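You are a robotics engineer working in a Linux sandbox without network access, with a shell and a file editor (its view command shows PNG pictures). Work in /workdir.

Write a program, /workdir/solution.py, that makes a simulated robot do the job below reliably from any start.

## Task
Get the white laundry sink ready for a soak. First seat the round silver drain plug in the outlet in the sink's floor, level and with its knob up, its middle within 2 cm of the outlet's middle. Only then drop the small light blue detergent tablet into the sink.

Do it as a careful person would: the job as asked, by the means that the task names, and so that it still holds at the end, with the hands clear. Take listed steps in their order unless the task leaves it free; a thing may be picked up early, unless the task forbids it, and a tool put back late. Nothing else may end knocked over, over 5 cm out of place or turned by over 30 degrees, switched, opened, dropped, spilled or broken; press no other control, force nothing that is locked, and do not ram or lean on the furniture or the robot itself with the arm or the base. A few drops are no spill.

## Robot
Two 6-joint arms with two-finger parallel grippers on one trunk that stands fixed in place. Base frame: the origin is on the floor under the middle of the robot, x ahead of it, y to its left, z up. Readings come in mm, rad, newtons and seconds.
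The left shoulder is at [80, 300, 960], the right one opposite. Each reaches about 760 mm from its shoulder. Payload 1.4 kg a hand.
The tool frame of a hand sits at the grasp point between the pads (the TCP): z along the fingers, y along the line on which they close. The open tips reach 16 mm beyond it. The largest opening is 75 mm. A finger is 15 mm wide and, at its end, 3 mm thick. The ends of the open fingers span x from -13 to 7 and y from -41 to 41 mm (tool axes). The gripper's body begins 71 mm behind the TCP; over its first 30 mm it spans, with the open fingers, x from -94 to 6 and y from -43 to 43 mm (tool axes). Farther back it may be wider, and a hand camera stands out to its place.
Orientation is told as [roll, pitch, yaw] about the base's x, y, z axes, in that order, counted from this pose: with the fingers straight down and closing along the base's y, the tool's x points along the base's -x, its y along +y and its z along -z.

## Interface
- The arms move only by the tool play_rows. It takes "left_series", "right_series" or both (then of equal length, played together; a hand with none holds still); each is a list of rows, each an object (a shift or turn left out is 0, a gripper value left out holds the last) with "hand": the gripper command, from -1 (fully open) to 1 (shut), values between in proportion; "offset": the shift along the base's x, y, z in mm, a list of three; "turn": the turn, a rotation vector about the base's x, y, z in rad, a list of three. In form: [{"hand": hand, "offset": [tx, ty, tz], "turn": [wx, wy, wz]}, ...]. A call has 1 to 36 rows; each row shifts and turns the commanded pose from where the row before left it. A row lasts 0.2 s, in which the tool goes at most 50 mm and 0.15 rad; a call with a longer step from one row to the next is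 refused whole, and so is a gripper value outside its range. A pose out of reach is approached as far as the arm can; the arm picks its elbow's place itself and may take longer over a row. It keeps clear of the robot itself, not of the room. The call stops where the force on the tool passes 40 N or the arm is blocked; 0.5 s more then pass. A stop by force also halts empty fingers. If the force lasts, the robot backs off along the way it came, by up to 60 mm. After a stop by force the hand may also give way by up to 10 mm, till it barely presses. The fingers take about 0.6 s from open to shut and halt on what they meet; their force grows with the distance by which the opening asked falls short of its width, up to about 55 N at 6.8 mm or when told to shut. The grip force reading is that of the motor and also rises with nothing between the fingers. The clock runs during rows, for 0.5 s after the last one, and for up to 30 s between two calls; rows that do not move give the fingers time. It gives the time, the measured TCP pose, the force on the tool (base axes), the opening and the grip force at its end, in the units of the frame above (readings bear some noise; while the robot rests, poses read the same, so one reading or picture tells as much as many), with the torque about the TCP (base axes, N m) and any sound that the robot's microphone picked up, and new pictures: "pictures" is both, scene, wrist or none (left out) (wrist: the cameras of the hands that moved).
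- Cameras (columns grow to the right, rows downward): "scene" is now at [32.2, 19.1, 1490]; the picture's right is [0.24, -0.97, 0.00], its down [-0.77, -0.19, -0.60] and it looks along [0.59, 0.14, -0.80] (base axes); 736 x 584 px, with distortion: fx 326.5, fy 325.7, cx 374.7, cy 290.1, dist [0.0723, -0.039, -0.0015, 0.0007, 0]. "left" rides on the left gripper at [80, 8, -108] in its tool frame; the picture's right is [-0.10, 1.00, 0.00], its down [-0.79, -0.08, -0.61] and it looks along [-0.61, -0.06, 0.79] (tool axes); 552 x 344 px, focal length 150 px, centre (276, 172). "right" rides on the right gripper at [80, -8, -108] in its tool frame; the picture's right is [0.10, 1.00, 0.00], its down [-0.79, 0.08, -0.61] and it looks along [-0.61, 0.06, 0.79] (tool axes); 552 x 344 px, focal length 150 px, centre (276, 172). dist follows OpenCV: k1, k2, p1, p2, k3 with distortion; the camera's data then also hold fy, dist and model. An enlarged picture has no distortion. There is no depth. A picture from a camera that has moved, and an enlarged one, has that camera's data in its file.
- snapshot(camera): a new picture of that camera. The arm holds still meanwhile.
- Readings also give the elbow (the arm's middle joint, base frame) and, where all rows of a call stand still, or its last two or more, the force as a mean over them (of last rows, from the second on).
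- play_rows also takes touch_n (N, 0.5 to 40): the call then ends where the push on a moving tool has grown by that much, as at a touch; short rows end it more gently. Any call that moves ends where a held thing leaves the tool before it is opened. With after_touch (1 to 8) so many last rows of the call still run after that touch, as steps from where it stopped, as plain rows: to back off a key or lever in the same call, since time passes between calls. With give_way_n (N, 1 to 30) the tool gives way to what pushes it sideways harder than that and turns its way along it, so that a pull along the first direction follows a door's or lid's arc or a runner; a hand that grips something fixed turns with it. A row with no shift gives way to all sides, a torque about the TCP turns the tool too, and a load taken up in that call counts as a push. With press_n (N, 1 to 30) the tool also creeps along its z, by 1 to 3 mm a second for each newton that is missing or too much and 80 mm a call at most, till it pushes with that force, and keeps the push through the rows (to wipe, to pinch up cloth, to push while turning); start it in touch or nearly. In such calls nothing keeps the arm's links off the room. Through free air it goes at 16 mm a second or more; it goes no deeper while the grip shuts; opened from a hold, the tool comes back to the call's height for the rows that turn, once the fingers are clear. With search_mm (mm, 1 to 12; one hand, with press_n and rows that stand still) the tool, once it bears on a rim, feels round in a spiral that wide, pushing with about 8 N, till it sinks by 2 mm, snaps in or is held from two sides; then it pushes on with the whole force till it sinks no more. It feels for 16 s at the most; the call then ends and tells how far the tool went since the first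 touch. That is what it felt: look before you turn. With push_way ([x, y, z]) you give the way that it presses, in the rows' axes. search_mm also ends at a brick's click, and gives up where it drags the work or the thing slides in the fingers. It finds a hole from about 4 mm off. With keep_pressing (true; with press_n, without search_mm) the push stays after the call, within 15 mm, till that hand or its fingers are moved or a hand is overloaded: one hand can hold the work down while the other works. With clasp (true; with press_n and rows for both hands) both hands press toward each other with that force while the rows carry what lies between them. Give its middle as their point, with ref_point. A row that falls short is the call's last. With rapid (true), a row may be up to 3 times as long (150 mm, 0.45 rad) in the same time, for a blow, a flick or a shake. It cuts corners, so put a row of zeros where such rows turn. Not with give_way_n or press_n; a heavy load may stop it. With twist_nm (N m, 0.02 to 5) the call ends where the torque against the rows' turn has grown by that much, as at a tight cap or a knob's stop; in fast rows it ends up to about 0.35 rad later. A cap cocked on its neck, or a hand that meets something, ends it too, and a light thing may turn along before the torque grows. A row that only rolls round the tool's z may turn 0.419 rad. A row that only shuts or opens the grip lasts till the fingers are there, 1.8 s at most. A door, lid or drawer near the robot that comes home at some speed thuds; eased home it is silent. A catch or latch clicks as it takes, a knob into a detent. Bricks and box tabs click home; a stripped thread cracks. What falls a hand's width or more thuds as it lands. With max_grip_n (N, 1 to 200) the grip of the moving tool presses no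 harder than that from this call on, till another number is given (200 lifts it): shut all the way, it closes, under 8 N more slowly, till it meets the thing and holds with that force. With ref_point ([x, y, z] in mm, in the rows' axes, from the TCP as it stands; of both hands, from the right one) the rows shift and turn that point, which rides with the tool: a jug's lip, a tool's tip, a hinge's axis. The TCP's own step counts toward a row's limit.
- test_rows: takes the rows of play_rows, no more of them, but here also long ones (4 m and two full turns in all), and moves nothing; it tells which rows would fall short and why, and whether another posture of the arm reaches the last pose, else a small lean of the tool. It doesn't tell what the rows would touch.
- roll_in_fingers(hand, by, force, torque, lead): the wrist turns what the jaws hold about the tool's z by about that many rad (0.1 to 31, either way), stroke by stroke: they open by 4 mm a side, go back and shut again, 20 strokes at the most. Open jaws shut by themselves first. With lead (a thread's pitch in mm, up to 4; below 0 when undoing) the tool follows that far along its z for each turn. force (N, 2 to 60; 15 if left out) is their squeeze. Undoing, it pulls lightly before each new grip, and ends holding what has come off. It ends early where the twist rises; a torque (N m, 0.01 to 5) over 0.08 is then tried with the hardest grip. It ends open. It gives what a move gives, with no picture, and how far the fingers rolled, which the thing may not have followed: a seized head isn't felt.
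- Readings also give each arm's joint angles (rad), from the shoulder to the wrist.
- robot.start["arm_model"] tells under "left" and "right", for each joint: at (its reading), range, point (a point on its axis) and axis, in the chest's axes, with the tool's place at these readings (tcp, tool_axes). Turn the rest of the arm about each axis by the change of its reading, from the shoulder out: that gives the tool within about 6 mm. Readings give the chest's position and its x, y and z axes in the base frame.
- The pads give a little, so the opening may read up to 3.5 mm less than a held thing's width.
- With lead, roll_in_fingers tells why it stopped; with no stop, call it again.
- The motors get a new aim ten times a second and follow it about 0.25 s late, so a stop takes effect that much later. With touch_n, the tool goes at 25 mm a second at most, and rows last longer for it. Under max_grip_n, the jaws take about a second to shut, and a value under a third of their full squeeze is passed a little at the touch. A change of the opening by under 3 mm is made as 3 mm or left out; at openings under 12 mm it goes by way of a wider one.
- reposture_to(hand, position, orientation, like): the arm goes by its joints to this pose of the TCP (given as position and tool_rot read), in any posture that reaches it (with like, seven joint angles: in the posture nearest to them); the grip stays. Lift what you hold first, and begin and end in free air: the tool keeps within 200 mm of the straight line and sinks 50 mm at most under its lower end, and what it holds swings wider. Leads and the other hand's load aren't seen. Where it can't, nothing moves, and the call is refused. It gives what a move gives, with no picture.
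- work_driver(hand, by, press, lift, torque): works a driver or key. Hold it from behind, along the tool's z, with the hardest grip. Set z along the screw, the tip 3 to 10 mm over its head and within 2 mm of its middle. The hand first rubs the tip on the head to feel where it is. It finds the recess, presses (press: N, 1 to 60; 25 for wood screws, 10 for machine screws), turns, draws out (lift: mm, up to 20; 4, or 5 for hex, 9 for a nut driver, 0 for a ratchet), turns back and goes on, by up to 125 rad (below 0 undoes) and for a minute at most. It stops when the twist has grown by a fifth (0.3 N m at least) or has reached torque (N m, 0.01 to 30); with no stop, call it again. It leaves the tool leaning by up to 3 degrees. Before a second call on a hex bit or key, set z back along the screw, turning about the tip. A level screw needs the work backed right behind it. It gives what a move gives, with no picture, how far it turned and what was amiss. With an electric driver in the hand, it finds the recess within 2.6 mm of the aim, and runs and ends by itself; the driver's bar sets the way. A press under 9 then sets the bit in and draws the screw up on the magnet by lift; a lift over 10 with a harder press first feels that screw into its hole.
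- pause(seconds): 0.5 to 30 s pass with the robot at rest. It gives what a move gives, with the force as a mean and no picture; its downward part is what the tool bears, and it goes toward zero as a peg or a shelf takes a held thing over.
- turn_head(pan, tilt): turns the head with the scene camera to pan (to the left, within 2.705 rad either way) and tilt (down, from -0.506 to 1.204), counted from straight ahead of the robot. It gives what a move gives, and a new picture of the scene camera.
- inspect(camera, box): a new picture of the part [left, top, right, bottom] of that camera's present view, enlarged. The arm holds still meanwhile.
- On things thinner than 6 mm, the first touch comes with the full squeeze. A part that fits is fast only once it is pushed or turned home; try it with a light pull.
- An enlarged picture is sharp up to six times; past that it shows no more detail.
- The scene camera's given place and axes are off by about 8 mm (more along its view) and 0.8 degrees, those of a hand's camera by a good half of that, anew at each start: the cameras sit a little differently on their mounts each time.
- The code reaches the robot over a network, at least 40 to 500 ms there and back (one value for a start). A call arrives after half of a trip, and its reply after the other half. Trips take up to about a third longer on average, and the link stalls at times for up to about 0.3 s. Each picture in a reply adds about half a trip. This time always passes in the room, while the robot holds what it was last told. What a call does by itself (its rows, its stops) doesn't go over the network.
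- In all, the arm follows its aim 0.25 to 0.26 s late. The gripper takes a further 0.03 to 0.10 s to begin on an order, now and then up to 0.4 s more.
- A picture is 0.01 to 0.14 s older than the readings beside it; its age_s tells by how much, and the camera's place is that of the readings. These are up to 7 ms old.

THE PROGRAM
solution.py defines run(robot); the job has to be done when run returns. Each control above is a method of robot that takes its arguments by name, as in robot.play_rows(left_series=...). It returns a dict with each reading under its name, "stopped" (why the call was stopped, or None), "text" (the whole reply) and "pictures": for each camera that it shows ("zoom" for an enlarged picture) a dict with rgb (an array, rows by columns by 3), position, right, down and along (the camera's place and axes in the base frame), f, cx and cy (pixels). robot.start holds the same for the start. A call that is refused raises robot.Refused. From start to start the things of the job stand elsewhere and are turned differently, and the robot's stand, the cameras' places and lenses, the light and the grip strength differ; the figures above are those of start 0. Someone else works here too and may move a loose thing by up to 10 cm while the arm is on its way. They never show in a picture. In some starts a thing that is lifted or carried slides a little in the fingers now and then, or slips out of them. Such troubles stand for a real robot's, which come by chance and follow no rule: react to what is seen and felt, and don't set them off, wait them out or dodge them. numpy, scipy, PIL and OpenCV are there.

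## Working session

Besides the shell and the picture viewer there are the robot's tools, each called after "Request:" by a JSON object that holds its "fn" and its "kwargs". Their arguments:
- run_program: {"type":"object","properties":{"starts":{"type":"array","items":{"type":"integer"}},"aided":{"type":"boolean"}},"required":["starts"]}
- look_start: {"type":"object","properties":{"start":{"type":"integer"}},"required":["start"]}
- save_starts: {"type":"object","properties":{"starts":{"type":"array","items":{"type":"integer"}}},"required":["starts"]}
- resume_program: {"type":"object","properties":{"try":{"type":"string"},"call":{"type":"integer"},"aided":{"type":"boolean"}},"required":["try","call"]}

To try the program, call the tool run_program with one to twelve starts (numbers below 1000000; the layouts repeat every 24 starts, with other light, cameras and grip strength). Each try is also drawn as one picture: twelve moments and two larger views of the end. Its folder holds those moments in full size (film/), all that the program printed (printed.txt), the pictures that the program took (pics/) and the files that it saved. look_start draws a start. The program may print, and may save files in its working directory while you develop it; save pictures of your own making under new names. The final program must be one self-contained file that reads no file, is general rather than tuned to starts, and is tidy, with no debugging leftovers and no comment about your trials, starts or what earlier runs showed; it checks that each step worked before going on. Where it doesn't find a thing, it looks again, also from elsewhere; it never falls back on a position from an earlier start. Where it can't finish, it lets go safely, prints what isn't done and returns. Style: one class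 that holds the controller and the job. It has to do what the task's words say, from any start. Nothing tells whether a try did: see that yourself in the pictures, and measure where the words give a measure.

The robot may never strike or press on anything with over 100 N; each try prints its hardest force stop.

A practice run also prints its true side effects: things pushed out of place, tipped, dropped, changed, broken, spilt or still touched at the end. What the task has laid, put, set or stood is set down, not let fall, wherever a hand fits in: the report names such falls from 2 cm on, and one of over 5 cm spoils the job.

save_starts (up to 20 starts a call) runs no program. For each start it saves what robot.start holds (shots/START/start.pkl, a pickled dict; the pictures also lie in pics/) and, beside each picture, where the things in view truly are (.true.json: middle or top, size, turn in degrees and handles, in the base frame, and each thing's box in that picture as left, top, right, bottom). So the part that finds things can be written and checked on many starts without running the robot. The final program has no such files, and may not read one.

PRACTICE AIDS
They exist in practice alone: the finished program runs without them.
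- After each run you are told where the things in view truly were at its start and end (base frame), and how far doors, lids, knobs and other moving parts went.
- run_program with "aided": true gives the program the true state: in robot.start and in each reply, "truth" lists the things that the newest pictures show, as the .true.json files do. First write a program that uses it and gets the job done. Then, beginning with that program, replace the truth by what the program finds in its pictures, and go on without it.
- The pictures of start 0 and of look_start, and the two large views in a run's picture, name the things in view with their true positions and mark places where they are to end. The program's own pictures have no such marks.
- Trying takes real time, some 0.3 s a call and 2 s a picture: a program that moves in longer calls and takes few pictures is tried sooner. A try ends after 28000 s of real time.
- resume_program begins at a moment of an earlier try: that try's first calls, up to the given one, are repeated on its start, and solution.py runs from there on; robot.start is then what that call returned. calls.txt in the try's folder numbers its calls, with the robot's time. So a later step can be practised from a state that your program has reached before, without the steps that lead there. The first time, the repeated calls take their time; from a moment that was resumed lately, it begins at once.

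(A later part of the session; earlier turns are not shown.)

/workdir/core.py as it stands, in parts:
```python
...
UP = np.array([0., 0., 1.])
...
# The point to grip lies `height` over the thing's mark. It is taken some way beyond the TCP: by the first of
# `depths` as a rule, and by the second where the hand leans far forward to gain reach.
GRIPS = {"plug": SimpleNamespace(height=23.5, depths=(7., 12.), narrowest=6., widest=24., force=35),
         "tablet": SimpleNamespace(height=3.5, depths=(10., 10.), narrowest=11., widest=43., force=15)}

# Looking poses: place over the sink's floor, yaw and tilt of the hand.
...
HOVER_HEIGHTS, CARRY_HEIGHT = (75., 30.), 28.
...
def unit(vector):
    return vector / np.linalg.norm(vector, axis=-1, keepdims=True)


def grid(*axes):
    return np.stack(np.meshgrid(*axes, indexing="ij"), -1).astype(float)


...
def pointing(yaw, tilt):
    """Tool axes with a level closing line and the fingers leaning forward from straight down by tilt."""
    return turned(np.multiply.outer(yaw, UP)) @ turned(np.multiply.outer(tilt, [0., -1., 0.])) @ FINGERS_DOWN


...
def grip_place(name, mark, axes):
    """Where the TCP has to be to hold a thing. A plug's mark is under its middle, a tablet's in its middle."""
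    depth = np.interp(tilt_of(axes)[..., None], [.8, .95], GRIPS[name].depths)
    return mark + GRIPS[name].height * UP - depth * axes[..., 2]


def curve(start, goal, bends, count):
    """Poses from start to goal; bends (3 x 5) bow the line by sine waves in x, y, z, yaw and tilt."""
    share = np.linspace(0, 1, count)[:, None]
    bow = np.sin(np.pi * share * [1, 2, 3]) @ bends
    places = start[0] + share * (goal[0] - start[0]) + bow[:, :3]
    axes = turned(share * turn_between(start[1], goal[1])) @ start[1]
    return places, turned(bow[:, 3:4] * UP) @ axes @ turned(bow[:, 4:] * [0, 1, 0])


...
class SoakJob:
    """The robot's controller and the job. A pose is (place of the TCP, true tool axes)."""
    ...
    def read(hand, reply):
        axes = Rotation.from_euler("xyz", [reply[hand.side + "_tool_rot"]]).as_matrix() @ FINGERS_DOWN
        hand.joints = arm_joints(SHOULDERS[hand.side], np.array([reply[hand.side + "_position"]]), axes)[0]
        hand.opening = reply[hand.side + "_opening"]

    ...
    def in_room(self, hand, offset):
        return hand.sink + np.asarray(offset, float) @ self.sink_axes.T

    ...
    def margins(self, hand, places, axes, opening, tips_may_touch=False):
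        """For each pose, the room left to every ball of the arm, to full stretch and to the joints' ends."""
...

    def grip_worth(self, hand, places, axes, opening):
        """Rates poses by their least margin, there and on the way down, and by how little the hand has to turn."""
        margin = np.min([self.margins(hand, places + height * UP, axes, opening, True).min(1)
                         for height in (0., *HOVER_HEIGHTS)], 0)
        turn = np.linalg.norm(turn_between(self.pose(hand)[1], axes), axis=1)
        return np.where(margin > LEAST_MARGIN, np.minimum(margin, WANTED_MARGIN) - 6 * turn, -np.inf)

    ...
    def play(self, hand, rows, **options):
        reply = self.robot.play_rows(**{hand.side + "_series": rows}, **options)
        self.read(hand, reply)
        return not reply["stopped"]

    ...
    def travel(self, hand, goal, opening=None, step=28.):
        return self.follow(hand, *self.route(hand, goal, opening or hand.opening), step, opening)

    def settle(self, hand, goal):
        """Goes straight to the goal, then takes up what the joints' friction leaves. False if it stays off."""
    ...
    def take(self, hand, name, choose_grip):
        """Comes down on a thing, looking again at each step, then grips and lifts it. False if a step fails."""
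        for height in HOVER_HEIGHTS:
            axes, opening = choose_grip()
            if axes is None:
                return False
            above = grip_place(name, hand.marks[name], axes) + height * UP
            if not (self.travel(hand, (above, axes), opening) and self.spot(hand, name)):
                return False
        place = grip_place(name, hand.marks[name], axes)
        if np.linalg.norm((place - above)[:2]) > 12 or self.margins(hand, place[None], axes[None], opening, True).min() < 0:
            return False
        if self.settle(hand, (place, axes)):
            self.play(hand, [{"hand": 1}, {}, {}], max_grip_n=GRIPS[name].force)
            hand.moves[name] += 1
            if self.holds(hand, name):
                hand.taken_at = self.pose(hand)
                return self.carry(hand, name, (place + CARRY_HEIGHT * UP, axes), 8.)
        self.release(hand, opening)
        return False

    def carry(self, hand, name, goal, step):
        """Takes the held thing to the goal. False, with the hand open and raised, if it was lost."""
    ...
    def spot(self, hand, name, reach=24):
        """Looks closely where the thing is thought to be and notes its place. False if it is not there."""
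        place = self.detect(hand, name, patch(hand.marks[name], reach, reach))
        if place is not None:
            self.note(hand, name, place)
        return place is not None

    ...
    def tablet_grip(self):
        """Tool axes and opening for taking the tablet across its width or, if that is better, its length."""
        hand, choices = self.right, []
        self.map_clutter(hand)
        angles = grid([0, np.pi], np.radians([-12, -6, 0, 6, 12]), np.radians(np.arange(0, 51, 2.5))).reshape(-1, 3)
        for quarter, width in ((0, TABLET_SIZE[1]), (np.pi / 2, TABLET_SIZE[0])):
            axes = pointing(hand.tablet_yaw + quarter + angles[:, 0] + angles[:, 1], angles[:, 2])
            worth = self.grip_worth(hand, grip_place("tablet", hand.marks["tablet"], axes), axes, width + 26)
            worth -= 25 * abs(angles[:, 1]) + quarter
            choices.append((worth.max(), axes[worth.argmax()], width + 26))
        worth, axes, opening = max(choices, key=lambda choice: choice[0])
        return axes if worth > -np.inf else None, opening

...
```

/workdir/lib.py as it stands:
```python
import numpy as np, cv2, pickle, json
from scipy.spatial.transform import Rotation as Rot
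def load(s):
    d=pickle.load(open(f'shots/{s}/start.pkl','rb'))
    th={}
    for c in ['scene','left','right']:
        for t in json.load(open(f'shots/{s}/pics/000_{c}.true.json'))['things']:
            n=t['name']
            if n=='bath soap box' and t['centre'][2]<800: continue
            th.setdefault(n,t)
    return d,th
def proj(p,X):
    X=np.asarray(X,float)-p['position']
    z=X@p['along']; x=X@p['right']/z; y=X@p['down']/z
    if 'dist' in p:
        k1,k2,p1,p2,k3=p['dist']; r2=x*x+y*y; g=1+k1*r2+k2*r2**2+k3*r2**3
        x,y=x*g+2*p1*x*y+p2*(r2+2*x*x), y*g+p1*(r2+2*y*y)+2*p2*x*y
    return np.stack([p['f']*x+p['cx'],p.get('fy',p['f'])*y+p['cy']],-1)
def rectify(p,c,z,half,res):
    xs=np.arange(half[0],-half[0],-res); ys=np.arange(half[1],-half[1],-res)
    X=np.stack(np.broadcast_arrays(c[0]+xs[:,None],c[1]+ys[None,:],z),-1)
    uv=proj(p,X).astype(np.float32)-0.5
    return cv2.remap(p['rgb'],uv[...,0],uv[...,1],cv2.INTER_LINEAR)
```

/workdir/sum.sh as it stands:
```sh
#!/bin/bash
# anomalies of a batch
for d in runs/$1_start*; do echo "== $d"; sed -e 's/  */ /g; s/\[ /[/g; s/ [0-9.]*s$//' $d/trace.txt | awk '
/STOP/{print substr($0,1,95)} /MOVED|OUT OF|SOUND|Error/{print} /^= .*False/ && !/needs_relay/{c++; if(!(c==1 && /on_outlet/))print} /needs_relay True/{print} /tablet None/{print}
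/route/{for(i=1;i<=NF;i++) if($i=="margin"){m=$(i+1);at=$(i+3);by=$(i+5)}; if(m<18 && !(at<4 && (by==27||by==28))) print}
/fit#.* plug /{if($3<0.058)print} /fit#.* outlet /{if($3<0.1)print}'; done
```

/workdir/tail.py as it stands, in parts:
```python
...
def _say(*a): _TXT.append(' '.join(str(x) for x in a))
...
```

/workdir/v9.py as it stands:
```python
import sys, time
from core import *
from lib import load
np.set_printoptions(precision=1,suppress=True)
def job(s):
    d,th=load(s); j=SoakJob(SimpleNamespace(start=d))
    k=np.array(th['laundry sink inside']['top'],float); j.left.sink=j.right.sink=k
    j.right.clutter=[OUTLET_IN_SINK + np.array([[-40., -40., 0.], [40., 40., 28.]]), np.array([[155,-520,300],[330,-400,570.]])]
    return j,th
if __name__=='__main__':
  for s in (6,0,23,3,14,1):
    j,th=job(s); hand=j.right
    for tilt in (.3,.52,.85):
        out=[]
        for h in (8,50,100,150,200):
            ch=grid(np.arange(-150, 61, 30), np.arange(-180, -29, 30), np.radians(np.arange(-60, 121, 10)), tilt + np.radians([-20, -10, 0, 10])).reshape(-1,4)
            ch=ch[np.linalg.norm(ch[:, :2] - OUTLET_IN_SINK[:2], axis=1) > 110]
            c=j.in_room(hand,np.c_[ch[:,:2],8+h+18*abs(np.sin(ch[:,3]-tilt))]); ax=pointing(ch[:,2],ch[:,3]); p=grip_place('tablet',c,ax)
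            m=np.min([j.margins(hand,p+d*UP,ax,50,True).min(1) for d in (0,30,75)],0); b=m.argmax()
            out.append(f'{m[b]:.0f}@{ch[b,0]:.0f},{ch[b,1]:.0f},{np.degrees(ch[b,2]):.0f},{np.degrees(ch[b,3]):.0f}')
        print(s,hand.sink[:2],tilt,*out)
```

Request:
{"fn": "run_program", "kwargs": {"starts": [7,9,11,17,19,20,21,23], "aided": true}}

```text
start 7: the program ran to its end; ended at 126 s after 60 calls; force stops 0; side effects: none; picture: runs/016_start7/film.png
truly, at the start (base frame, mm): plug middle [590.0, 44.0, 563.0], turned 7.0 degrees; laundry sink plug hole top [575.0, 100.0, 550.0], turned -90.0 degrees; laundry sink inside top [545.0, 100.0, 550.0], turned -90.0 degrees; pink tower drawer middle [597.0, -430.0, 729.0], slid to 0.0 (shut 0.0, open 281.0); bath soap box middle [622.0, -500.0, 875.0], turned -90.0 degrees; lantern switch middle [705.0, -360.0, 889.0], turned to -0.0 degrees (shut 0.0, open 50.0); bath soap box middle [678.0, -331.0, 681.0], turned -88.0 degrees; bath soap box middle [676.0, -427.0, 681.0], turned -90.0 degrees; bath soap box middle [612.0, -524.0, 681.0], turned -91.0 degrees; emergency lantern middle [760.0, -360.0, 980.0], turned -90.0 degrees; bath soap box middle [676.0, -524.0, 681.0], turned -93.0 degrees; green tower drawer middle [597.0, -430.0, 521.0], slid to 0.0 (shut 0.0, open 281.0)
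truly, at the end (base frame, mm): plug middle [574.0, 99.0, 566.0], turned 7.0 degrees; laundry sink plug hole top [575.0, 100.0, 550.0], turned -90.0 degrees; detergent tablet middle [511.0, -60.0, 558.0], turned -106.0 degrees; laundry sink inside top [545.0, 100.0, 550.0], turned -90.0 degrees; bath soap box middle [622.0, -500.0, 875.0], turned -90.0 degrees; pink tower drawer middle [597.0, -430.0, 729.0], slid to 0.0 (shut 0.0, open 281.0); lantern switch middle [705.0, -360.0, 889.0], turned to -0.0 degrees (shut 0.0, open 50.0); bath soap box middle [612.0, -331.0, 681.0], turned -91.0 degrees; bath soap box middle [610.0, -428.0, 681.0], turned -88.0 degrees; emergency lantern middle [760.0, -360.0, 980.0], turned -90.0 degrees; bath soap box middle [612.0, -524.0, 681.0], turned -91.0 degrees
truly, parts that move: pink tower drawer slides from 0 (shut) to 281 (open) mm: 0 at the start, 0 to 0 on the way, 0 at the end; lantern switch turns from 0 (shut) to 50 (open) degrees: -0 at the start, -0 to -0 on the way, -0 at the end; green tower drawer slides from 0 (shut) to 281 (open) mm: 0 at the start, 0 to 0 on the way, 0 at the end; hot tap turns from 0 (shut) to 85 (open) degrees: 0 at the start, 0 to 0 on the way, 0 at the end; tap spout turns from 0 (shut) to 60 (open) degrees: 0 at the start, 0 to 0 on the way, 0 at the end; cold tap turns from 0 (shut) to 85 (open) degrees: 0 at the start, 0 to 0 on the way, 0 at the end
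The plug is seated and the tablet lies in the sink.
t 125.4 stops 0 takes 2

start 9: the program ran to its end; ended at 167 s after 77 calls; force stops 0; side effects: none; picture: runs/016_start9/film.png
truly, at the start (base frame, mm): plug middle [551.0, 146.0, 563.0], turned -33.0 degrees; laundry sink plug hole top [575.0, 150.0, 550.0], turned -90.0 degrees; laundry sink inside top [545.0, 150.0, 550.0], turned -90.0 degrees; bath soap box middle [560.0, -487.0, 875.0], turned -90.0 degrees; pink tower drawer middle [597.0, -380.0, 729.0], slid to 0.0 (shut 0.0, open 281.0); bath soap box middle [612.0, -281.0, 681.0], turned -91.0 degrees; bath soap box middle [610.0, -378.0, 681.0], turned -88.0 degrees; lantern switch middle [705.0, -310.0, 889.0], turned to -0.0 degrees (shut 0.0, open 50.0); bath soap box middle [678.0, -281.0, 681.0], turned -88.0 degrees; bath soap box middle [676.0, -377.0, 681.0], turned -90.0 degrees; emergency lantern middle [760.0, -310.0, 980.0], turned -90.0 degrees; green tower drawer middle [597.0, -380.0, 521.0], slid to 0.0 (shut 0.0, open 281.0)
truly, at the end (base frame, mm): plug middle [574.0, 148.0, 565.0], turned -36.0 degrees; laundry sink plug hole top [575.0, 150.0, 550.0], turned -90.0 degrees; detergent tablet middle [483.0, 16.0, 558.0], turned -58.0 degrees; laundry sink inside top [545.0, 150.0, 550.0], turned -90.0 degrees; bath soap box middle [560.0, -487.0, 875.0], turned -90.0 degrees; pink tower drawer middle [597.0, -380.0, 729.0], slid to 0.0 (shut 0.0, open 281.0); lantern switch middle [705.0, -310.0, 889.0], turned to -0.0 degrees (shut 0.0, open 50.0); bath soap box middle [612.0, -281.0, 681.0], turned -91.0 degrees; bath soap box middle [610.0, -378.0, 681.0], turned -88.0 degrees; emergency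 lantern middle [760.0, -310.0, 980.0], turned -90.0 degrees; bath soap box middle [612.0, -474.0, 681.0], turned -91.0 degrees; tap spout middle [769.0, 150.0, 1130.0], turned to 0.0 degrees (shut 0.0, open 60.0)
truly, parts that move: pink tower drawer slides from 0 (shut) to 281 (open) mm: 0 at the start, 0 to 0 on the way, 0 at the end; lantern switch turns from 0 (shut) to 50 (open) degrees: -0 at the start, -0 to -0 on the way, -0 at the end; green tower drawer slides from 0 (shut) to 281 (open) mm: 0 at the start, 0 to 0 on the way, 0 at the end; hot tap turns from 0 (shut) to 85 (open) degrees: 0 at the start, 0 to 0 on the way, 0 at the end; tap spout turns from 0 (shut) to 60 (open) degrees: 0 at the start, 0 to 0 on the way, 0 at the end; cold tap turns from 0 (shut) to 85 (open) degrees: 0 at the start, 0 to 0 on the way, 0 at the end
The plug is seated and the tablet lies in the sink.
t 166.1 stops 1 takes 3

start 11: the program ran to its end; ended at 107 s after 57 calls; force stops 0; side effects: none; picture: runs/016_start11/film.png
truly, at the start (base frame, mm): plug middle [561.0, 75.0, 563.0], turned -113.0 degrees; laundry sink plug hole top [625.0, 150.0, 550.0], turned -90.0 degrees; detergent tablet middle [673.0, -326.0, 868.0], turned -158.0 degrees; laundry sink inside top [595.0, 150.0, 550.0], turned -90.0 degrees; bath soap box middle [610.0, -423.0, 875.0], turned -90.0 degrees; pink tower drawer middle [647.0, -380.0, 729.0], slid to 0.0 (shut 0.0, open 281.0); bath soap box middle [662.0, -281.0, 681.0], turned -91.0 degrees; lantern switch middle [755.0, -310.0, 889.0], turned to -0.0 degrees (shut 0.0, open 50.0); emergency lantern middle [810.0, -310.0, 980.0], turned -90.0 degrees; bath soap box middle [794.0, -283.0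, 681.0], turned -89.0 degrees; green tower drawer middle [647.0, -380.0, 521.0], slid to 0.0 (shut 0.0, open 281.0)
truly, at the end (base frame, mm): plug middle [624.0, 149.0, 565.0], turned -114.0 degrees; laundry sink plug hole top [625.0, 150.0, 550.0], turned -90.0 degrees; detergent tablet middle [562.0, -8.0, 558.0], turned -164.0 degrees; laundry sink inside top [595.0, 150.0, 550.0], turned -90.0 degrees; bath soap box middle [610.0, -423.0, 875.0], turned -90.0 degrees; pink tower drawer middle [647.0, -380.0, 729.0], slid to 0.0 (shut 0.0, open 281.0); lantern switch middle [755.0, -310.0, 889.0], turned to -0.0 degrees (shut 0.0, open 50.0); bath soap box middle [662.0, -281.0, 681.0], turned -91.0 degrees; bath soap box middle [660.0, -378.0, 681.0], turned -88.0 degrees; bath soap box middle [728.0, -281.0, 681.0], turned -88.0 degrees; emergency lantern middle [810.0, -310.0, 980.0], turned -90.0 degrees; bath soap box middle [726.0, -377.0, 681.0], turned -90.0 degrees
truly, parts that move: pink tower drawer slides from 0 (shut) to 281 (open) mm: 0 at the start, 0 to 0 on the way, 0 at the end; lantern switch turns from 0 (shut) to 50 (open) degrees: -0 at the start, -0 to -0 on the way, -0 at the end; green tower drawer slides from 0 (shut) to 281 (open) mm: 0 at the start, 0 to 0 on the way, 0 at the end; hot tap turns from 0 (shut) to 85 (open) degrees: 0 at the start, 0 to 0 on the way, 0 at the end; tap spout turns from 0 (shut) to 60 (open) degrees: 0 at the start, 0 to 0 on the way, 0 at the end; cold tap turns from 0 (shut) to 85 (open) degrees: 0 at the start, 0 to 0 on the way, 0 at the end
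The plug is seated and the tablet lies in the sink.
t 106.2 stops 0 takes 2

start 17: the program ran to its end; ended at 133 s after 69 calls; force stops 0; side effects: none; picture: runs/016_start17/film.png
truly, at the start (base frame, mm): plug middle [502.0, 93.0, 563.0], turned -114.0 degrees; laundry sink plug hole top [625.0, 150.0, 550.0], turned -90.0 degrees; detergent tablet middle [673.0, -258.0, 868.0], turned -33.0 degrees; laundry sink inside top [595.0, 150.0, 550.0], turned -90.0 degrees; bath soap box middle [610.0, -482.0, 875.0], turned -90.0 degrees; pink tower drawer middle [647.0, -380.0, 729.0], slid to 0.0 (shut 0.0, open 281.0); bath soap box middle [662.0, -281.0, 681.0], turned -91.0 degrees; lantern switch middle [755.0, -310.0, 889.0], turned to -0.0 degrees (shut 0.0, open 50.0); emergency lantern middle [810.0, -310.0, 980.0], turned -90.0 degrees; bath soap box middle [794.0, -283.0, 681.0], turned -89.0 degrees; green tower drawer middle [647.0, -380.0, 521.0], slid to 0.0 (shut 0.0, open 281.0)
truly, at the end (base frame, mm): plug middle [623.0, 150.0, 565.0], turned -75.0 degrees; laundry sink plug hole top [625.0, 150.0, 550.0], turned -90.0 degrees; detergent tablet middle [545.0, -30.0, 558.0], turned -33.0 degrees; laundry sink inside top [595.0, 150.0, 550.0], turned -90.0 degrees; bath soap box middle [610.0, -482.0, 875.0], turned -90.0 degrees; pink tower drawer middle [647.0, -380.0, 729.0], slid to 0.0 (shut 0.0, open 281.0); bath soap box middle [662.0, -281.0, 681.0], turned -91.0 degrees; lantern switch middle [755.0, -310.0, 889.0], turned to -0.0 degrees (shut 0.0, open 50.0); bath soap box middle [660.0, -378.0, 681.0], turned -88.0 degrees; bath soap box middle [728.0, -281.0, 681.0], turned -88.0 degrees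; emergency lantern middle [810.0, -310.0, 980.0], turned -90.0 degrees; bath soap box middle [726.0, -474.0, 681.0], turned -93.0 degrees
truly, parts that move: pink tower drawer slides from 0 (shut) to 281 (open) mm: 0 at the start, 0 to 0 on the way, 0 at the end; lantern switch turns from 0 (shut) to 50 (open) degrees: -0 at the start, -0 to -0 on the way, -0 at the end; green tower drawer slides from 0 (shut) to 281 (open) mm: 0 at the start, 0 to 0 on the way, 0 at the end; tap spout turns from 0 (shut) to 60 (open) degrees: 0 at the start, 0 to 0 on the way, 0 at the end; hot tap turns from 0 (shut) to 85 (open) degrees: 0 at the start, 0 to 0 on the way, 0 at the end; cold tap turns from 0 (shut) to 85 (open) degrees: 0 at the start, 0 to 0 on the way, 0 at the end
The plug is seated and the tablet lies in the sink.
t 132.9 stops 0 takes 3

start 19: the program ran to its end; ended at 140 s after 71 calls; force stops 0; side effects: none; picture: runs/016_start19/film.png
truly, at the start (base frame, mm): plug middle [576.0, 162.0, 563.0], turned -72.0 degrees; laundry sink plug hole top [575.0, 200.0, 550.0], turned -90.0 degrees; detergent tablet middle [658.0, -219.0, 868.0], turned -176.0 degrees; laundry sink inside top [545.0, 200.0, 550.0], turned -90.0 degrees; bath soap box middle [560.0, -436.0, 875.0], turned -90.0 degrees; pink tower drawer middle [597.0, -330.0, 729.0], slid to 0.0 (shut 0.0, open 281.0); bath soap box middle [610.0, -328.0, 681.0], turned -88.0 degrees; bath soap box middle [612.0, -231.0, 681.0], turned -91.0 degrees; lantern switch middle [705.0, -260.0, 889.0], turned to -0.0 degrees (shut 0.0, open 50.0); bath soap box middle [676.0, -327.0, 681.0], turned -90.0 degrees; bath soap box middle [678.0, -231.0, 681.0], turned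 -88.0 degrees; bath soap box middle [676.0, -424.0, 681.0], turned -93.0 degrees; emergency lantern middle [760.0, -260.0, 980.0], turned -90.0 degrees; green tower drawer middle [597.0, -330.0, 521.0], slid to 0.0 (shut 0.0, open 281.0); emergency lantern cord middle [833.0, -396.0, 928.0]
truly, at the end (base frame, mm): plug middle [576.0, 198.0, 565.0], turned -72.0 degrees; laundry sink plug hole top [575.0, 200.0, 550.0], turned -90.0 degrees; detergent tablet middle [511.0, 65.0, 558.0], turned -165.0 degrees; laundry sink inside top [545.0, 200.0, 550.0], turned -90.0 degrees; bath soap box middle [560.0, -436.0, 875.0], turned -90.0 degrees; pink tower drawer middle [597.0, -330.0, 729.0], slid to 0.0 (shut 0.0, open 281.0); lantern switch middle [705.0, -260.0, 889.0], turned to -0.0 degrees (shut 0.0, open 50.0); bath soap box middle [610.0, -328.0, 681.0], turned -88.0 degrees; bath soap box middle [612.0, -231.0, 681.0], turned -91.0 degrees; bath soap box middle [612.0, -424.0, 681.0], turned -91.0 degrees; emergency lantern middle [760.0, -260.0, 980.0], turned -90.0 degrees; tap spout middle [769.0, 200.0, 1130.0], turned to 0.0 degrees (shut 0.0, open 60.0); hot tap middle [847.0, 264.0, 931.0], turned to 0.0 degrees (shut 0.0, open 85.0)
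truly, parts that move: pink tower drawer slides from 0 (shut) to 281 (open) mm: 0 at the start, 0 to 0 on the way, 0 at the end; lantern switch turns from 0 (shut) to 50 (open) degrees: -0 at the start, -0 to -0 on the way, -0 at the end; green tower drawer slides from 0 (shut) to 281 (open) mm: 0 at the start, 0 to 0 on the way, 0 at the end; hot tap turns from 0 (shut) to 85 (open) degrees: 0 at the start, 0 to 0 on the way, 0 at the end; tap spout turns from 0 (shut) to 60 (open) degrees: 0 at the start, 0 to 0 on the way, 0 at the end; cold tap turns from 0 (shut) to 85 (open) degrees: 0 at the start, 0 to 0 on the way, 0 at the end
The plug is seated and the tablet lies in the sink.
t 139.4 stops 0 takes 3

start 20: the program ran to its end; ended at 132 s after 65 calls; force stops 0; side effects: none; picture: runs/016_start20/film.png
truly, at the start (base frame, mm): plug middle [519.0, 132.0, 563.0], turned -6.0 degrees; laundry sink plug hole top [625.0, 100.0, 550.0], turned -90.0 degrees; detergent tablet middle [606.0, -300.0, 868.0], turned -138.0 degrees; laundry sink inside top [595.0, 100.0, 550.0], turned -90.0 degrees; pink tower drawer middle [647.0, -430.0, 729.0], slid to 0.0 (shut 0.0, open 281.0); bath soap box middle [610.0, -560.0, 875.0], turned -90.0 degrees; lantern switch middle [755.0, -360.0, 889.0], turned to -0.0 degrees (shut 0.0, open 50.0); emergency lantern middle [810.0, -360.0, 980.0], turned -90.0 degrees; bath soap box middle [794.0, -333.0, 681.0], turned -89.0 degrees
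truly, at the end (base frame, mm): plug middle [628.0, 101.0, 565.0], turned 6.0 degrees; laundry sink plug hole top [625.0, 100.0, 550.0], turned -90.0 degrees; detergent tablet middle [584.0, -30.0, 558.0], turned -149.0 degrees; laundry sink inside top [595.0, 100.0, 550.0], turned -90.0 degrees; bath soap box middle [610.0, -560.0, 875.0], turned -90.0 degrees; pink tower drawer middle [647.0, -430.0, 729.0], slid to 0.0 (shut 0.0, open 281.0); bath soap box middle [662.0, -331.0, 681.0], turned -91.0 degrees; lantern switch middle [755.0, -360.0, 889.0], turned to -0.0 degrees (shut 0.0, open 50.0); bath soap box middle [728.0, -331.0, 681.0], turned -88.0 degrees; emergency lantern middle [810.0, -360.0, 980.0], turned -90.0 degrees
truly, parts that move: pink tower drawer slides from 0 (shut) to 281 (open) mm: 0 at the start, 0 to 0 on the way, 0 at the end; lantern switch turns from 0 (shut) to 50 (open) degrees: -0 at the start, -0 to -0 on the way, -0 at the end; hot tap turns from 0 (shut) to 85 (open) degrees: 0 at the start, 0 to 0 on the way, 0 at the end; tap spout turns from 0 (shut) to 60 (open) degrees: 0 at the start, 0 to 0 on the way, 0 at the end; cold tap turns from 0 (shut) to 85 (open) degrees: 0 at the start, 0 to 0 on the way, 0 at the end; green tower drawer slides from 0 (shut) to 281 (open) mm: 0 at the start, 0 to 0 on the way, 0 at the end
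The plug is seated and the tablet lies in the sink.
t 131.5 stops 0 takes 2

start 21: the program ran to its end; ended at 136 s after 66 calls; force stops 0; side effects: none; picture: runs/016_start21/film.png
truly, at the start (base frame, mm): plug middle [536.0, 72.0, 563.0], turned -172.0 degrees; laundry sink plug hole top [575.0, 150.0, 550.0], turned -90.0 degrees; detergent tablet middle [654.0, -298.0, 868.0], turned 35.0 degrees; laundry sink inside top [545.0, 150.0, 550.0], turned -90.0 degrees; pink tower drawer middle [597.0, -380.0, 729.0], slid to 0.0 (shut 0.0, open 281.0); bath soap box middle [631.0, -450.0, 875.0], turned -90.0 degrees; bath soap box middle [612.0, -281.0, 681.0], turned -91.0 degrees; bath soap box middle [610.0, -378.0, 681.0], turned -88.0 degrees; lantern switch middle [705.0, -310.0, 889.0], turned to -0.0 degrees (shut 0.0, open 50.0); bath soap box middle [678.0, -281.0, 681.0], turned -88.0 degrees; bath soap box middle [676.0, -377.0, 681.0], turned -90.0 degrees; emergency lantern middle [760.0, -310.0, 980.0], turned -90.0 degrees; green tower drawer middle [597.0, -380.0, 521.0], slid to 0.0 (shut 0.0, open 281.0)
truly, at the end (base frame, mm): plug middle [574.0, 149.0, 565.0], turned -169.0 degrees; laundry sink plug hole top [575.0, 150.0, 550.0], turned -90.0 degrees; detergent tablet middle [549.0, 14.0, 558.0], turned 19.0 degrees; laundry sink inside top [545.0, 150.0, 550.0], turned -90.0 degrees; bath soap box middle [631.0, -450.0, 875.0], turned -90.0 degrees; pink tower drawer middle [597.0, -380.0, 729.0], slid to 0.0 (shut 0.0, open 281.0); lantern switch middle [705.0, -310.0, 889.0], turned to -0.0 degrees (shut 0.0, open 50.0); bath soap box middle [612.0, -281.0, 681.0], turned -91.0 degrees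; bath soap box middle [610.0, -378.0, 681.0], turned -88.0 degrees; emergency lantern middle [760.0, -310.0, 980.0], turned -90.0 degrees; bath soap box middle [612.0, -474.0, 681.0], turned -91.0 degrees; tap spout middle [769.0, 150.0, 1130.0], turned to 0.0 degrees (shut 0.0, open 60.0)
truly, parts that move: pink tower drawer slides from 0 (shut) to 281 (open) mm: 0 at the start, 0 to 0 on the way, 0 at the end; lantern switch turns from 0 (shut) to 50 (open) degrees: -0 at the start, -0 to -0 on the way, -0 at the end; green tower drawer slides from 0 (shut) to 281 (open) mm: 0 at the start, 0 to 0 on the way, 0 at the end; hot tap turns from 0 (shut) to 85 (open) degrees: 0 at the start, 0 to 0 on the way, 0 at the end; tap spout turns from 0 (shut) to 60 (open) degrees: 0 at the start, 0 to 0 on the way, 0 at the end; cold tap turns from 0 (shut) to 85 (open) degrees: 0 at the start, 0 to 0 on the way, 0 at the end
The plug is seated and the tablet lies in the sink.
t 135.7 stops 0 takes 3

start 23: the program ran to its end; ended at 134 s after 77 calls; force stops 0; side effects: none; picture: runs/016_start23/film.png
truly, at the start (base frame, mm): plug middle [553.0, 156.0, 563.0], turned 76.0 degrees; laundry sink plug hole top [625.0, 200.0, 550.0], turned -90.0 degrees; detergent tablet middle [601.0, -258.0, 868.0], turned -135.0 degrees; laundry sink inside top [595.0, 200.0, 550.0], turned -90.0 degrees; bath soap box middle [610.0, -368.0, 875.0], turned -90.0 degrees; pink tower drawer middle [647.0, -330.0, 729.0], slid to 0.0 (shut 0.0, open 281.0); bath soap box middle [660.0, -328.0, 681.0], turned -88.0 degrees; bath soap box middle [662.0, -231.0, 681.0], turned -91.0 degrees; lantern switch middle [755.0, -260.0, 889.0], turned to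 -0.0 degrees (shut 0.0, open 50.0); bath soap box middle [726.0, -327.0, 681.0], turned -90.0 degrees; bath soap box middle [728.0, -231.0, 681.0], turned -88.0 degrees; emergency lantern middle [810.0, -260.0, 980.0], turned -90.0 degrees; green tower drawer middle [647.0, -330.0, 521.0], slid to 0.0 (shut 0.0, open 281.0); bath soap box middle [793.0, -327.0, 681.0], turned -88.0 degrees
truly, at the end (base frame, mm): plug middle [626.0, 199.0, 564.0], turned 75.0 degrees; laundry sink plug hole top [625.0, 200.0, 550.0], turned -90.0 degrees; detergent tablet middle [553.0, 41.0, 558.0], turned -85.0 degrees; laundry sink inside top [595.0, 200.0, 550.0], turned -90.0 degrees; bath soap box middle [610.0, -368.0, 875.0], turned -90.0 degrees; pink tower drawer middle [647.0, -330.0, 729.0], slid to 0.0 (shut 0.0, open 281.0); lantern switch middle [755.0, -260.0, 889.0], turned to -0.0 degrees (shut 0.0, open 50.0); bath soap box middle [662.0, -231.0, 681.0], turned -91.0 degrees; bath soap box middle [660.0, -328.0, 681.0], turned -88.0 degrees; emergency lantern middle [810.0, -260.0, 980.0], turned -90.0 degrees; bath soap box middle [728.0, -231.0, 681.0], turned -88.0 degrees; bath soap box middle [726.0, -327.0, 681.0], turned -90.0 degrees
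truly, parts that move: pink tower drawer slides from 0 (shut) to 281 (open) mm: 0 at the start, 0 to 0 on the way, 0 at the end; lantern switch turns from 0 (shut) to 50 (open) degrees: -0 at the start, -0 to -0 on the way, -0 at the end; green tower drawer slides from 0 (shut) to 281 (open) mm: 0 at the start, 0 to 0 on the way, 0 at the end; hot tap turns from 0 (shut) to 85 (open) degrees: 0 at the start, 0 to 0 on the way, 0 at the end; tap spout turns from 0 (shut) to 60 (open) degrees: 0 at the start, 0 to 0 on the way, 0 at the end; cold tap turns from 0 (shut) to 85 (open) degrees: 0 at the start, 0 to 0 on the way, 0 at the end
The plug is seated and the tablet lies in the sink.
t 133.5 stops 1 takes 3
```

```bash
cd /workdir && ./sum.sh 016
```

```text
== runs/016_start11
== runs/016_start17
 fit#9 plug 0.011 [2.8 74.3 10.4]
= take False
= move_plug False
= plug_is_on_outlet False
t=91 route right [678.8 -252.3 952.1] [-25.1 50. ] margin 6 at 149 by 29 end 6 by 29 len 133
t=95 route right [671.9 -258.4 907.1] [-25.5 47.5] margin -1 at 0 by 29 end 33 by 27 len 45
== runs/016_start19
= take False
t=88 route right [678.6 -162.6 952.4] [1.6 50. ] margin 12 at 149 by 27 end 12 by 27 len 175
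t=94 route right [676.1 -164.4 907.3] [2.4 50. ] margin 12 at 149 by 27 end 12 by 27 len 49
t=108 route right [676.6 -163.9 905.8] [2.4 50. ] margin 13 at 149 by 27 end 13 by 27 len 16
== runs/016_start20
t=7 route left [527.6 14. 790.1] [-22.9 17.2] margin 15 at 0 by 29 end 20 by 29 len 155
== runs/016_start21
 fit#10 plug 0.012 [-98.8 41.3 -19.5]
= take False
= move_plug False
= plug_is_on_outlet False
t=94 route right [650. -295.6 906.6] [20. 45.] margin 12 at 0 by 19 end 24 by 19 len 52
== runs/016_start23
 STOP play_rows stopped in row 7 (left hand): the held thing left the tool; the commanded pose 
= move_plug False
= plug_is_on_outlet False
== runs/016_start7
== runs/016_start9
 STOP play_rows stopped in row 8 (left hand): the held thing left the tool; the commanded pose 
= take False
= move_plug False
= plug_is_on_outlet False
```

```bash
cd /workdir && cat > v10.py <<'EOF'
from v9 import *
def worth(j,mark,yaw,slant,tmax):
    hand=j.right; best=-99
    angles = grid([0, np.pi], np.radians([-12, -6, 0, 6, 12]), np.radians(np.arange(0, tmax, 2.5))).reshape(-1, 3)
    for q,w in ((0,26),(np.pi/2,36)):
        ax=pointing(yaw+q+angles[:,0]+angles[:,1],angles[:,2]); p=grip_place('tablet',mark,ax)
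        up=unit(UP-slant*ax[:,:,2])
        m=np.min([j.margins(hand,p+h*up,ax,w+26,True).min(1) for h in (0,30,75)],0); best=max(best,m.max())
    return best
for s in (17,19):
  j,th=job(s); j.right.clutter[1]=np.array([[165,-532,300],[400,-388,570.]])
  for slant,tmax in ((0,51),(1,51),(1,61)):
    print('sink',j.right.sink[:2],'slant',slant,tmax)
    for y in (-365,-420,-480,-560):
        print(y,' '.join('%3.0f/%3.0f'%(np.min(v),np.median(v)) for v in ([worth(j,j.in_room(j.right,[x,y,318]),yaw,slant,tmax) for yaw in np.radians(np.arange(0,90,15))] for x in range(60,201,20))))
EOF
python3 v10.py
```

```text
sink [595. 150.] slant 0 51
-365  23/ 23  15/ 23   8/ 15 -46/ -5 -99/-61 -99/-99 -99/-99 -99/-99
-420  23/ 23  15/ 23   3/ 15 -52/  4 -99/-49 -99/-98 -99/-99 -99/-99
-480  23/ 23  15/ 23   3/ 15 -52/  4 -99/-49 -99/-98 -99/-99 -99/-99
-560  15/ 23  14/ 23 -10/ 10 -64/-15 -99/-71 -99/-99 -99/-99 -99/-99
sink [595. 150.] slant 1 51
-365  24/ 24  23/ 23  21/ 23   8/ 15 -40/  2 -99/-56 -99/-99 -99/-99
-420  24/ 24  23/ 24  15/ 23   8/ 17 -46/  7 -99/-45 -99/-97 -99/-99
-480  24/ 24  23/ 24  15/ 23   8/ 17 -46/  7 -99/-45 -99/-97 -99/-99
-560  23/ 24  15/ 23  11/ 21   0/ 15 -56/ -9 -99/-67 -99/-99 -99/-99
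sink [595. 150.] slant 1 61
-365  24/ 24  23/ 23  21/ 23   8/ 15  -5/  8 -19/ -5 -57/-20 -99/-66
-420  24/ 24  23/ 24  15/ 23   8/ 17  -5/  7 -19/ -9 -65/-23 -99/-56
-480  24/ 24  23/ 24  15/ 23   8/ 17  -5/  7 -21/ -9 -65/-28 -99/-56
-560  23/ 24  15/ 23  11/ 21   1/ 15  -5/  1 -19/-12 -69/-20 -99/-76
sink [545. 200.] slant 0 51
-365  24/ 24  23/ 24  23/ 23  15/ 21  -6/ 11 -59/-10 -99/-57 -99/-99
-420  24/ 25  24/ 24  23/ 24  15/ 22  -0/ 11 -20/ -8 -74/-31 -99/-87
-480  24/ 25  24/ 24  23/ 24  15/ 22  -0/ 11 -27/ -8 -83/-28 -99/-77
-560  24/ 25  24/ 24  23/ 24  13/ 22  -3/ 15 -23/ -3 -75/-25 -99/-82
sink [545. 200.] slant 1 51
-365  24/ 25  24/ 24  23/ 24  15/ 23  -0/ 17 -20/ -1 -50/-22 -99/-52
-420  25/ 25  24/ 25  23/ 24  15/ 22  -0/ 11 -20/ -7 -40/-23 -69/-42
-480  25/ 25  24/ 25  23/ 24  15/ 22  -0/ 11 -20/ -8 -32/-28 -78/-39
-560  24/ 25  24/ 25  23/ 24  15/ 23   7/ 17 -13/ -1 -43/-12 -70/-41
sink [545. 200.] slant 1 61
-365  24/ 25  24/ 24  23/ 24  15/ 23   2/ 17 -11/ -1 -28/-14 -48/-20
-420  25/ 25  24/ 25  23/ 24  15/ 22   1/ 11 -13/ -7 -31/-15 -43/-31
-480  25/ 25  24/ 25  23/ 24  15/ 22   1/ 11 -19/ -8 -31/-28 -42/-31
-560  24/ 25  24/ 25  23/ 24  15/ 23   7/ 17 -11/  2 -20/-10 -37/-19
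```

```bash
cd /workdir && python3 - <<'EOF'
s=open('core.py').read()
def rep(a,b,n=1):
    global s
    assert s.count(a)==n,(a,s.count(a))
    s=s.replace(a,b)
rep('''# `depths` as a rule, and by the second where the hand leans far forward to gain reach.
GRIPS = {"plug": SimpleNamespace(height=23.5, depths=(7., 12.), narrowest=6., widest=24., force=35),
         "tablet": SimpleNamespace(height=3.5, depths=(10., 10.), narrowest=11., widest=43., force=15)}
''','''# `depths` as a rule, and by the second where the hand leans far forward to gain reach. For `slant`, see over().
GRIPS = {"plug": SimpleNamespace(height=23.5, depths=(7., 12.), slant=0., narrowest=6., widest=24., force=35),
         "tablet": SimpleNamespace(height=3.5, depths=(10., 10.), slant=1., narrowest=11., widest=43., force=15)}
''')
rep('''def curve(start''','''def over(places, axes, distance, slant=0.):
    """Places on the way up from a grip: straight up or, with slant, also back along the fingers."""
    return places + distance * unit(UP - slant * axes[..., 2])


def curve(start''')
rep('''    def grip_worth(self, hand, places, axes, opening):''','''    def grip_worth(self, hand, places, axes, opening, slant=0.):''')
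rep("self.margins(hand, places + height * UP, axes, opening, True)","self.margins(hand, over(places, axes, height, slant), axes, opening, True)")
rep('''        for height in HOVER_HEIGHTS:
            axes, opening = choose_grip()
            if axes is None:
                return False
            above = grip_place(name, hand.marks[name], axes) + height * UP
            if not (self.travel(hand, (above, axes), opening) and self.spot(hand, name)):
                return False
        place = grip_place(name, hand.marks[name], axes)
        if np.linalg.norm((place - above)[:2]) > 12 or self.margins(hand, place[None], axes[None], opening, True).min() < 0:
            return False
        if self.settle(hand, (place, axes)):
            self.play(hand, [{"hand": 1}, {}, {}], max_grip_n=GRIPS[name].force)
''','''        grip = GRIPS[name]
        for height in HOVER_HEIGHTS:
            axes, opening = choose_grip()
            if axes is None:
                return False
            aim = grip_place(name, hand.marks[name], axes)
            if not (self.travel(hand, (over(aim, axes, height, grip.slant), axes), opening) and self.spot(hand, name)):
                return False
        place = grip_place(name, hand.marks[name], axes)
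        if np.linalg.norm(place - aim) > 12 or self.margins(hand, place[None], axes[None], opening, True).min() < 0:
            return False
        if self.settle(hand, (place, axes)):
            self.play(hand, [{"hand": 1}, {}, {}], max_grip_n=grip.force)
''')
rep("return self.carry(hand, name, (place + CARRY_HEIGHT * UP, axes), 8.)","return self.carry(hand, name, (over(place, axes, CARRY_HEIGHT, grip.slant), axes), 8.)")
rep("np.radians(np.arange(0, 51, 2.5))","np.radians(np.arange(0, 58, 2.5))")
rep('''            worth = self.grip_worth(hand, grip_place("tablet", hand.marks["tablet"], axes), axes, width + 26)
            worth -= 25 * abs(angles[:, 1]) + quarter
''','''            places = grip_place("tablet", hand.marks["tablet"], axes)
            worth = self.grip_worth(hand, places, axes, width + 26, GRIPS["tablet"].slant)
            worth -= 25 * abs(angles[:, 1]) + quarter
''')
open('core.py','w').write(s)
EOF
cat > force.py <<'EOF'
_pn = SoakJob.plug_needs_relay
def _force(s, f):
    o = _pn(s, f)
    if not getattr(s, 'forced', 0): s.forced = 1; _say('FORCED needs_relay True'); return True
    return o
SoakJob.plug_needs_relay = _force
EOF
cat core.py tail.py force.py > solution.py; python3 -c "import solution"; wc -l core.py; awk 'length>120{print FILENAME": "FNR": "length}' core.py
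```

```text
941 core.py
core.py: 424: 121
core.py: 700: 123
```

Request:
{"fn": "run_program", "kwargs": {"starts": [15,16,3], "aided": true}}

```text
start 15: the program ran to its end; ended at 152 s after 88 calls; force stops 0; side effects: none; picture: runs/017_start15/film.png
truly, at the start (base frame, mm): plug middle [630.0, 52.0, 563.0], turned 153.0 degrees; laundry sink plug hole top [575.0, 200.0, 550.0], turned -90.0 degrees; detergent tablet middle [536.0, -242.0, 868.0], turned 36.0 degrees; laundry sink inside top [545.0, 200.0, 550.0], turned -90.0 degrees; bath soap box middle [525.0, -400.0, 875.0], turned -90.0 degrees; pink tower drawer middle [597.0, -330.0, 729.0], slid to 0.0 (shut 0.0, open 281.0); bath soap box middle [610.0, -328.0, 681.0], turned -88.0 degrees; bath soap box middle [612.0, -231.0, 681.0], turned -91.0 degrees; lantern switch middle [705.0, -260.0, 889.0], turned to -0.0 degrees (shut 0.0, open 50.0); bath soap box middle [612.0, -424.0, 681.0], turned -91.0 degrees; bath soap box middle [676.0, -327.0, 681.0], turned -90.0 degrees; bath soap box middle [678.0, -231.0, 681.0], turned -88.0 degrees; emergency lantern middle [760.0, -260.0, 980.0], turned -90.0 degrees; green tower drawer middle [597.0, -330.0, 521.0], slid to 0.0 (shut 0.0, open 281.0); emergency lantern cord middle [833.0, -396.0, 928.0]
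truly, at the end (base frame, mm): plug middle [577.0, 197.0, 566.0], turned 157.0 degrees; laundry sink plug hole top [575.0, 200.0, 550.0], turned -90.0 degrees; detergent tablet middle [483.0, 82.0, 558.0], turned 36.0 degrees; laundry sink inside top [545.0, 200.0, 550.0], turned -90.0 degrees; bath soap box middle [525.0, -400.0, 875.0], turned -90.0 degrees; pink tower drawer middle [597.0, -330.0, 729.0], slid to 0.0 (shut 0.0, open 281.0); lantern switch middle [705.0, -260.0, 889.0], turned to -0.0 degrees (shut 0.0, open 50.0); bath soap box middle [612.0, -231.0, 681.0], turned -91.0 degrees; bath soap box middle [610.0, -328.0, 681.0], turned -88.0 degrees; bath soap box middle [612.0, -424.0, 681.0], turned -91.0 degrees; emergency lantern middle [760.0, -260.0, 980.0], turned -90.0 degrees; tap spout middle [769.0, 200.0, 1130.0], turned to 0.0 degrees (shut 0.0, open 60.0); green tower drawer middle [597.0, -330.0, 521.0], slid to 0.0 (shut 0.0, open 281.0)
truly, parts that move: pink tower drawer slides from 0 (shut) to 281 (open) mm: 0 at the start, 0 to 0 on the way, 0 at the end; lantern switch turns from 0 (shut) to 50 (open) degrees: -0 at the start, -0 to -0 on the way, -0 at the end; green tower drawer slides from 0 (shut) to 281 (open) mm: 0 at the start, 0 to 0 on the way, 0 at the end; hot tap turns from 0 (shut) to 85 (open) degrees: 0 at the start, 0 to 0 on the way, 0 at the end; tap spout turns from 0 (shut) to 60 (open) degrees: 0 at the start, 0 to 0 on the way, 0 at the end; cold tap turns from 0 (shut) to 85 (open) degrees: 0 at the start, 0 to 0 on the way, 0 at the end
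The plug is seated and the tablet lies in the sink.
t 151.9 stops 0 takes 4

start 16: the program ran to its end; ended at 179 s after 94 calls; force stops 0; side effects: none; picture: runs/017_start16/film.png
truly, at the start (base frame, mm): plug middle [587.0, -47.0, 563.0], turned 128.0 degrees; laundry sink plug hole top [575.0, 150.0, 550.0], turned -90.0 degrees; detergent tablet middle [533.0, -226.0, 868.0], turned 132.0 degrees; laundry sink inside top [545.0, 150.0, 550.0], turned -90.0 degrees; bath soap box middle [560.0, -415.0, 875.0], turned -90.0 degrees; pink tower drawer middle [597.0, -380.0, 729.0], slid to 0.0 (shut 0.0, open 281.0); bath soap box middle [612.0, -281.0, 681.0], turned -91.0 degrees; bath soap box middle [610.0, -378.0, 681.0], turned -88.0 degrees; lantern switch middle [705.0, -310.0, 889.0], turned to -0.0 degrees (shut 0.0, open 50.0); bath soap box middle [678.0, -281.0, 681.0], turned -88.0 degrees; bath soap box middle [676.0, -377.0, 681.0], turned -90.0 degrees; emergency lantern middle [760.0, -310.0, 980.0], turned -90.0 degrees; green tower drawer middle [597.0, -380.0, 521.0], slid to 0.0 (shut 0.0, open 281.0)
truly, at the end (base frame, mm): plug middle [574.0, 147.0, 564.0], turned -170.0 degrees; laundry sink plug hole top [575.0, 150.0, 550.0], turned -90.0 degrees; detergent tablet middle [456.0, 2.0, 558.0], turned 138.0 degrees; laundry sink inside top [545.0, 150.0, 550.0], turned -90.0 degrees; bath soap box middle [560.0, -415.0, 875.0], turned -90.0 degrees; pink tower drawer middle [597.0, -380.0, 729.0], slid to 0.0 (shut 0.0, open 281.0); lantern switch middle [705.0, -310.0, 889.0], turned to -0.0 degrees (shut 0.0, open 50.0); bath soap box middle [612.0, -281.0, 681.0], turned -91.0 degrees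; bath soap box middle [610.0, -378.0, 681.0], turned -88.0 degrees; emergency lantern middle [760.0, -310.0, 980.0], turned -90.0 degrees; bath soap box middle [612.0, -474.0, 681.0], turned -91.0 degrees; tap spout middle [769.0, 150.0, 1130.0], turned to 0.0 degrees (shut 0.0, open 60.0)
truly, parts that move: pink tower drawer slides from 0 (shut) to 281 (open) mm: 0 at the start, 0 to 0 on the way, 0 at the end; lantern switch turns from 0 (shut) to 50 (open) degrees: -0 at the start, -0 to -0 on the way, -0 at the end; green tower drawer slides from 0 (shut) to 281 (open) mm: 0 at the start, 0 to 0 on the way, 0 at the end; hot tap turns from 0 (shut) to 85 (open) degrees: 0 at the start, 0 to 0 on the way, 0 at the end; tap spout turns from 0 (shut) to 60 (open) degrees: 0 at the start, 0 to 0 on the way, 0 at the end; cold tap turns from 0 (shut) to 85 (open) degrees: 0 at the start, 0 to 0 on the way, 0 at the end; blue tower drawer slides from 0 (shut) to 281 (open) mm: 0 at the start, 0 to 0 on the way, 0 at the end
The plug is seated and the tablet lies in the sink.
t 178.5 stops 0 takes 3

start 3: the program ran to its end; ended at 192 s after 104 calls; force stops 0; side effects: none; picture: runs/017_start3/film.png
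truly, at the start (base frame, mm): plug middle [671.0, 119.0, 563.0], turned -21.0 degrees; laundry sink plug hole top [625.0, 150.0, 550.0], turned -90.0 degrees; detergent tablet middle [618.0, -286.0, 868.0], turned -61.0 degrees; laundry sink inside top [595.0, 150.0, 550.0], turned -90.0 degrees; pink tower drawer middle [647.0, -380.0, 729.0], slid to 0.0 (shut 0.0, open 281.0); bath soap box middle [683.0, -450.0, 875.0], turned -90.0 degrees; bath soap box middle [662.0, -281.0, 681.0], turned -91.0 degrees; lantern switch middle [755.0, -310.0, 889.0], turned to -0.0 degrees (shut 0.0, open 50.0); emergency lantern middle [810.0, -310.0, 980.0], turned -90.0 degrees; bath soap box middle [794.0, -283.0, 681.0], turned -89.0 degrees; green tower drawer middle [647.0, -380.0, 521.0], slid to 0.0 (shut 0.0, open 281.0)
truly, at the end (base frame, mm): plug middle [627.0, 146.0, 564.0], turned -13.0 degrees; laundry sink plug hole top [625.0, 150.0, 550.0], turned -90.0 degrees; detergent tablet middle [530.0, 30.0, 558.0], turned -61.0 degrees; laundry sink inside top [595.0, 150.0, 550.0], turned -90.0 degrees; pink tower drawer middle [647.0, -380.0, 729.0], slid to 0.0 (shut 0.0, open 281.0); bath soap box middle [683.0, -450.0, 875.0], turned -90.0 degrees; lantern switch middle [755.0, -310.0, 889.0], turned to -0.0 degrees (shut 0.0, open 50.0); bath soap box middle [662.0, -281.0, 681.0], turned -91.0 degrees; bath soap box middle [660.0, -378.0, 681.0], turned -88.0 degrees; bath soap box middle [728.0, -281.0, 681.0], turned -88.0 degrees; emergency lantern middle [810.0, -310.0, 980.0], turned -90.0 degrees; bath soap box middle [726.0, -377.0, 681.0], turned -90.0 degrees
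truly, parts that move: pink tower drawer slides from 0 (shut) to 281 (open) mm: 0 at the start, 0 to 0 on the way, 0 at the end; lantern switch turns from 0 (shut) to 50 (open) degrees: -0 at the start, -0 to -0 on the way, -0 at the end; green tower drawer slides from 0 (shut) to 281 (open) mm: 0 at the start, 0 to 0 on the way, 0 at the end; hot tap turns from 0 (shut) to 85 (open) degrees: 0 at the start, 0 to 0 on the way, 0 at the end; tap spout turns from 0 (shut) to 60 (open) degrees: 0 at the start, 0 to 0 on the way, 0 at the end; cold tap turns from 0 (shut) to 85 (open) degrees: 0 at the start, 0 to 0 on the way, 0 at the end
The plug is seated and the tablet lies in the sink.
t 191.9 stops 0 takes 4
```

```bash
cd /workdir && ./sum.sh 017
```

```text
== runs/017_start15
FORCED needs_relay True
= take False
= move_plug False
= plug_is_on_outlet False
= take False
== runs/017_start16
FORCED needs_relay True
t=28 route right [586.7 -43.4 653.8] [-18. 40.5] margin 11 at 149 by 19 end 11 by 19 len 165
t=34 route right [584.9 -44.3 608.3] [-24. 43.5] margin 12 at 149 by 19 end 12 by 19 len 50
t=44 route right [583.1 -41.1 606. ] [-24. 43.5] margin 10 at 0 by 29 end 23 by 19 len 32
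t=49 route right [474.9 28.8 606.6] [36. 43.5] margin 13 at 149 by 10 end 13 by 10 len 128
= plug_is_on_outlet False
== runs/017_start3
FORCED needs_relay True
= take False
= move_plug False
= plug_is_on_outlet False
= plug_is_on_outlet False
= plug_is_on_outlet False
```

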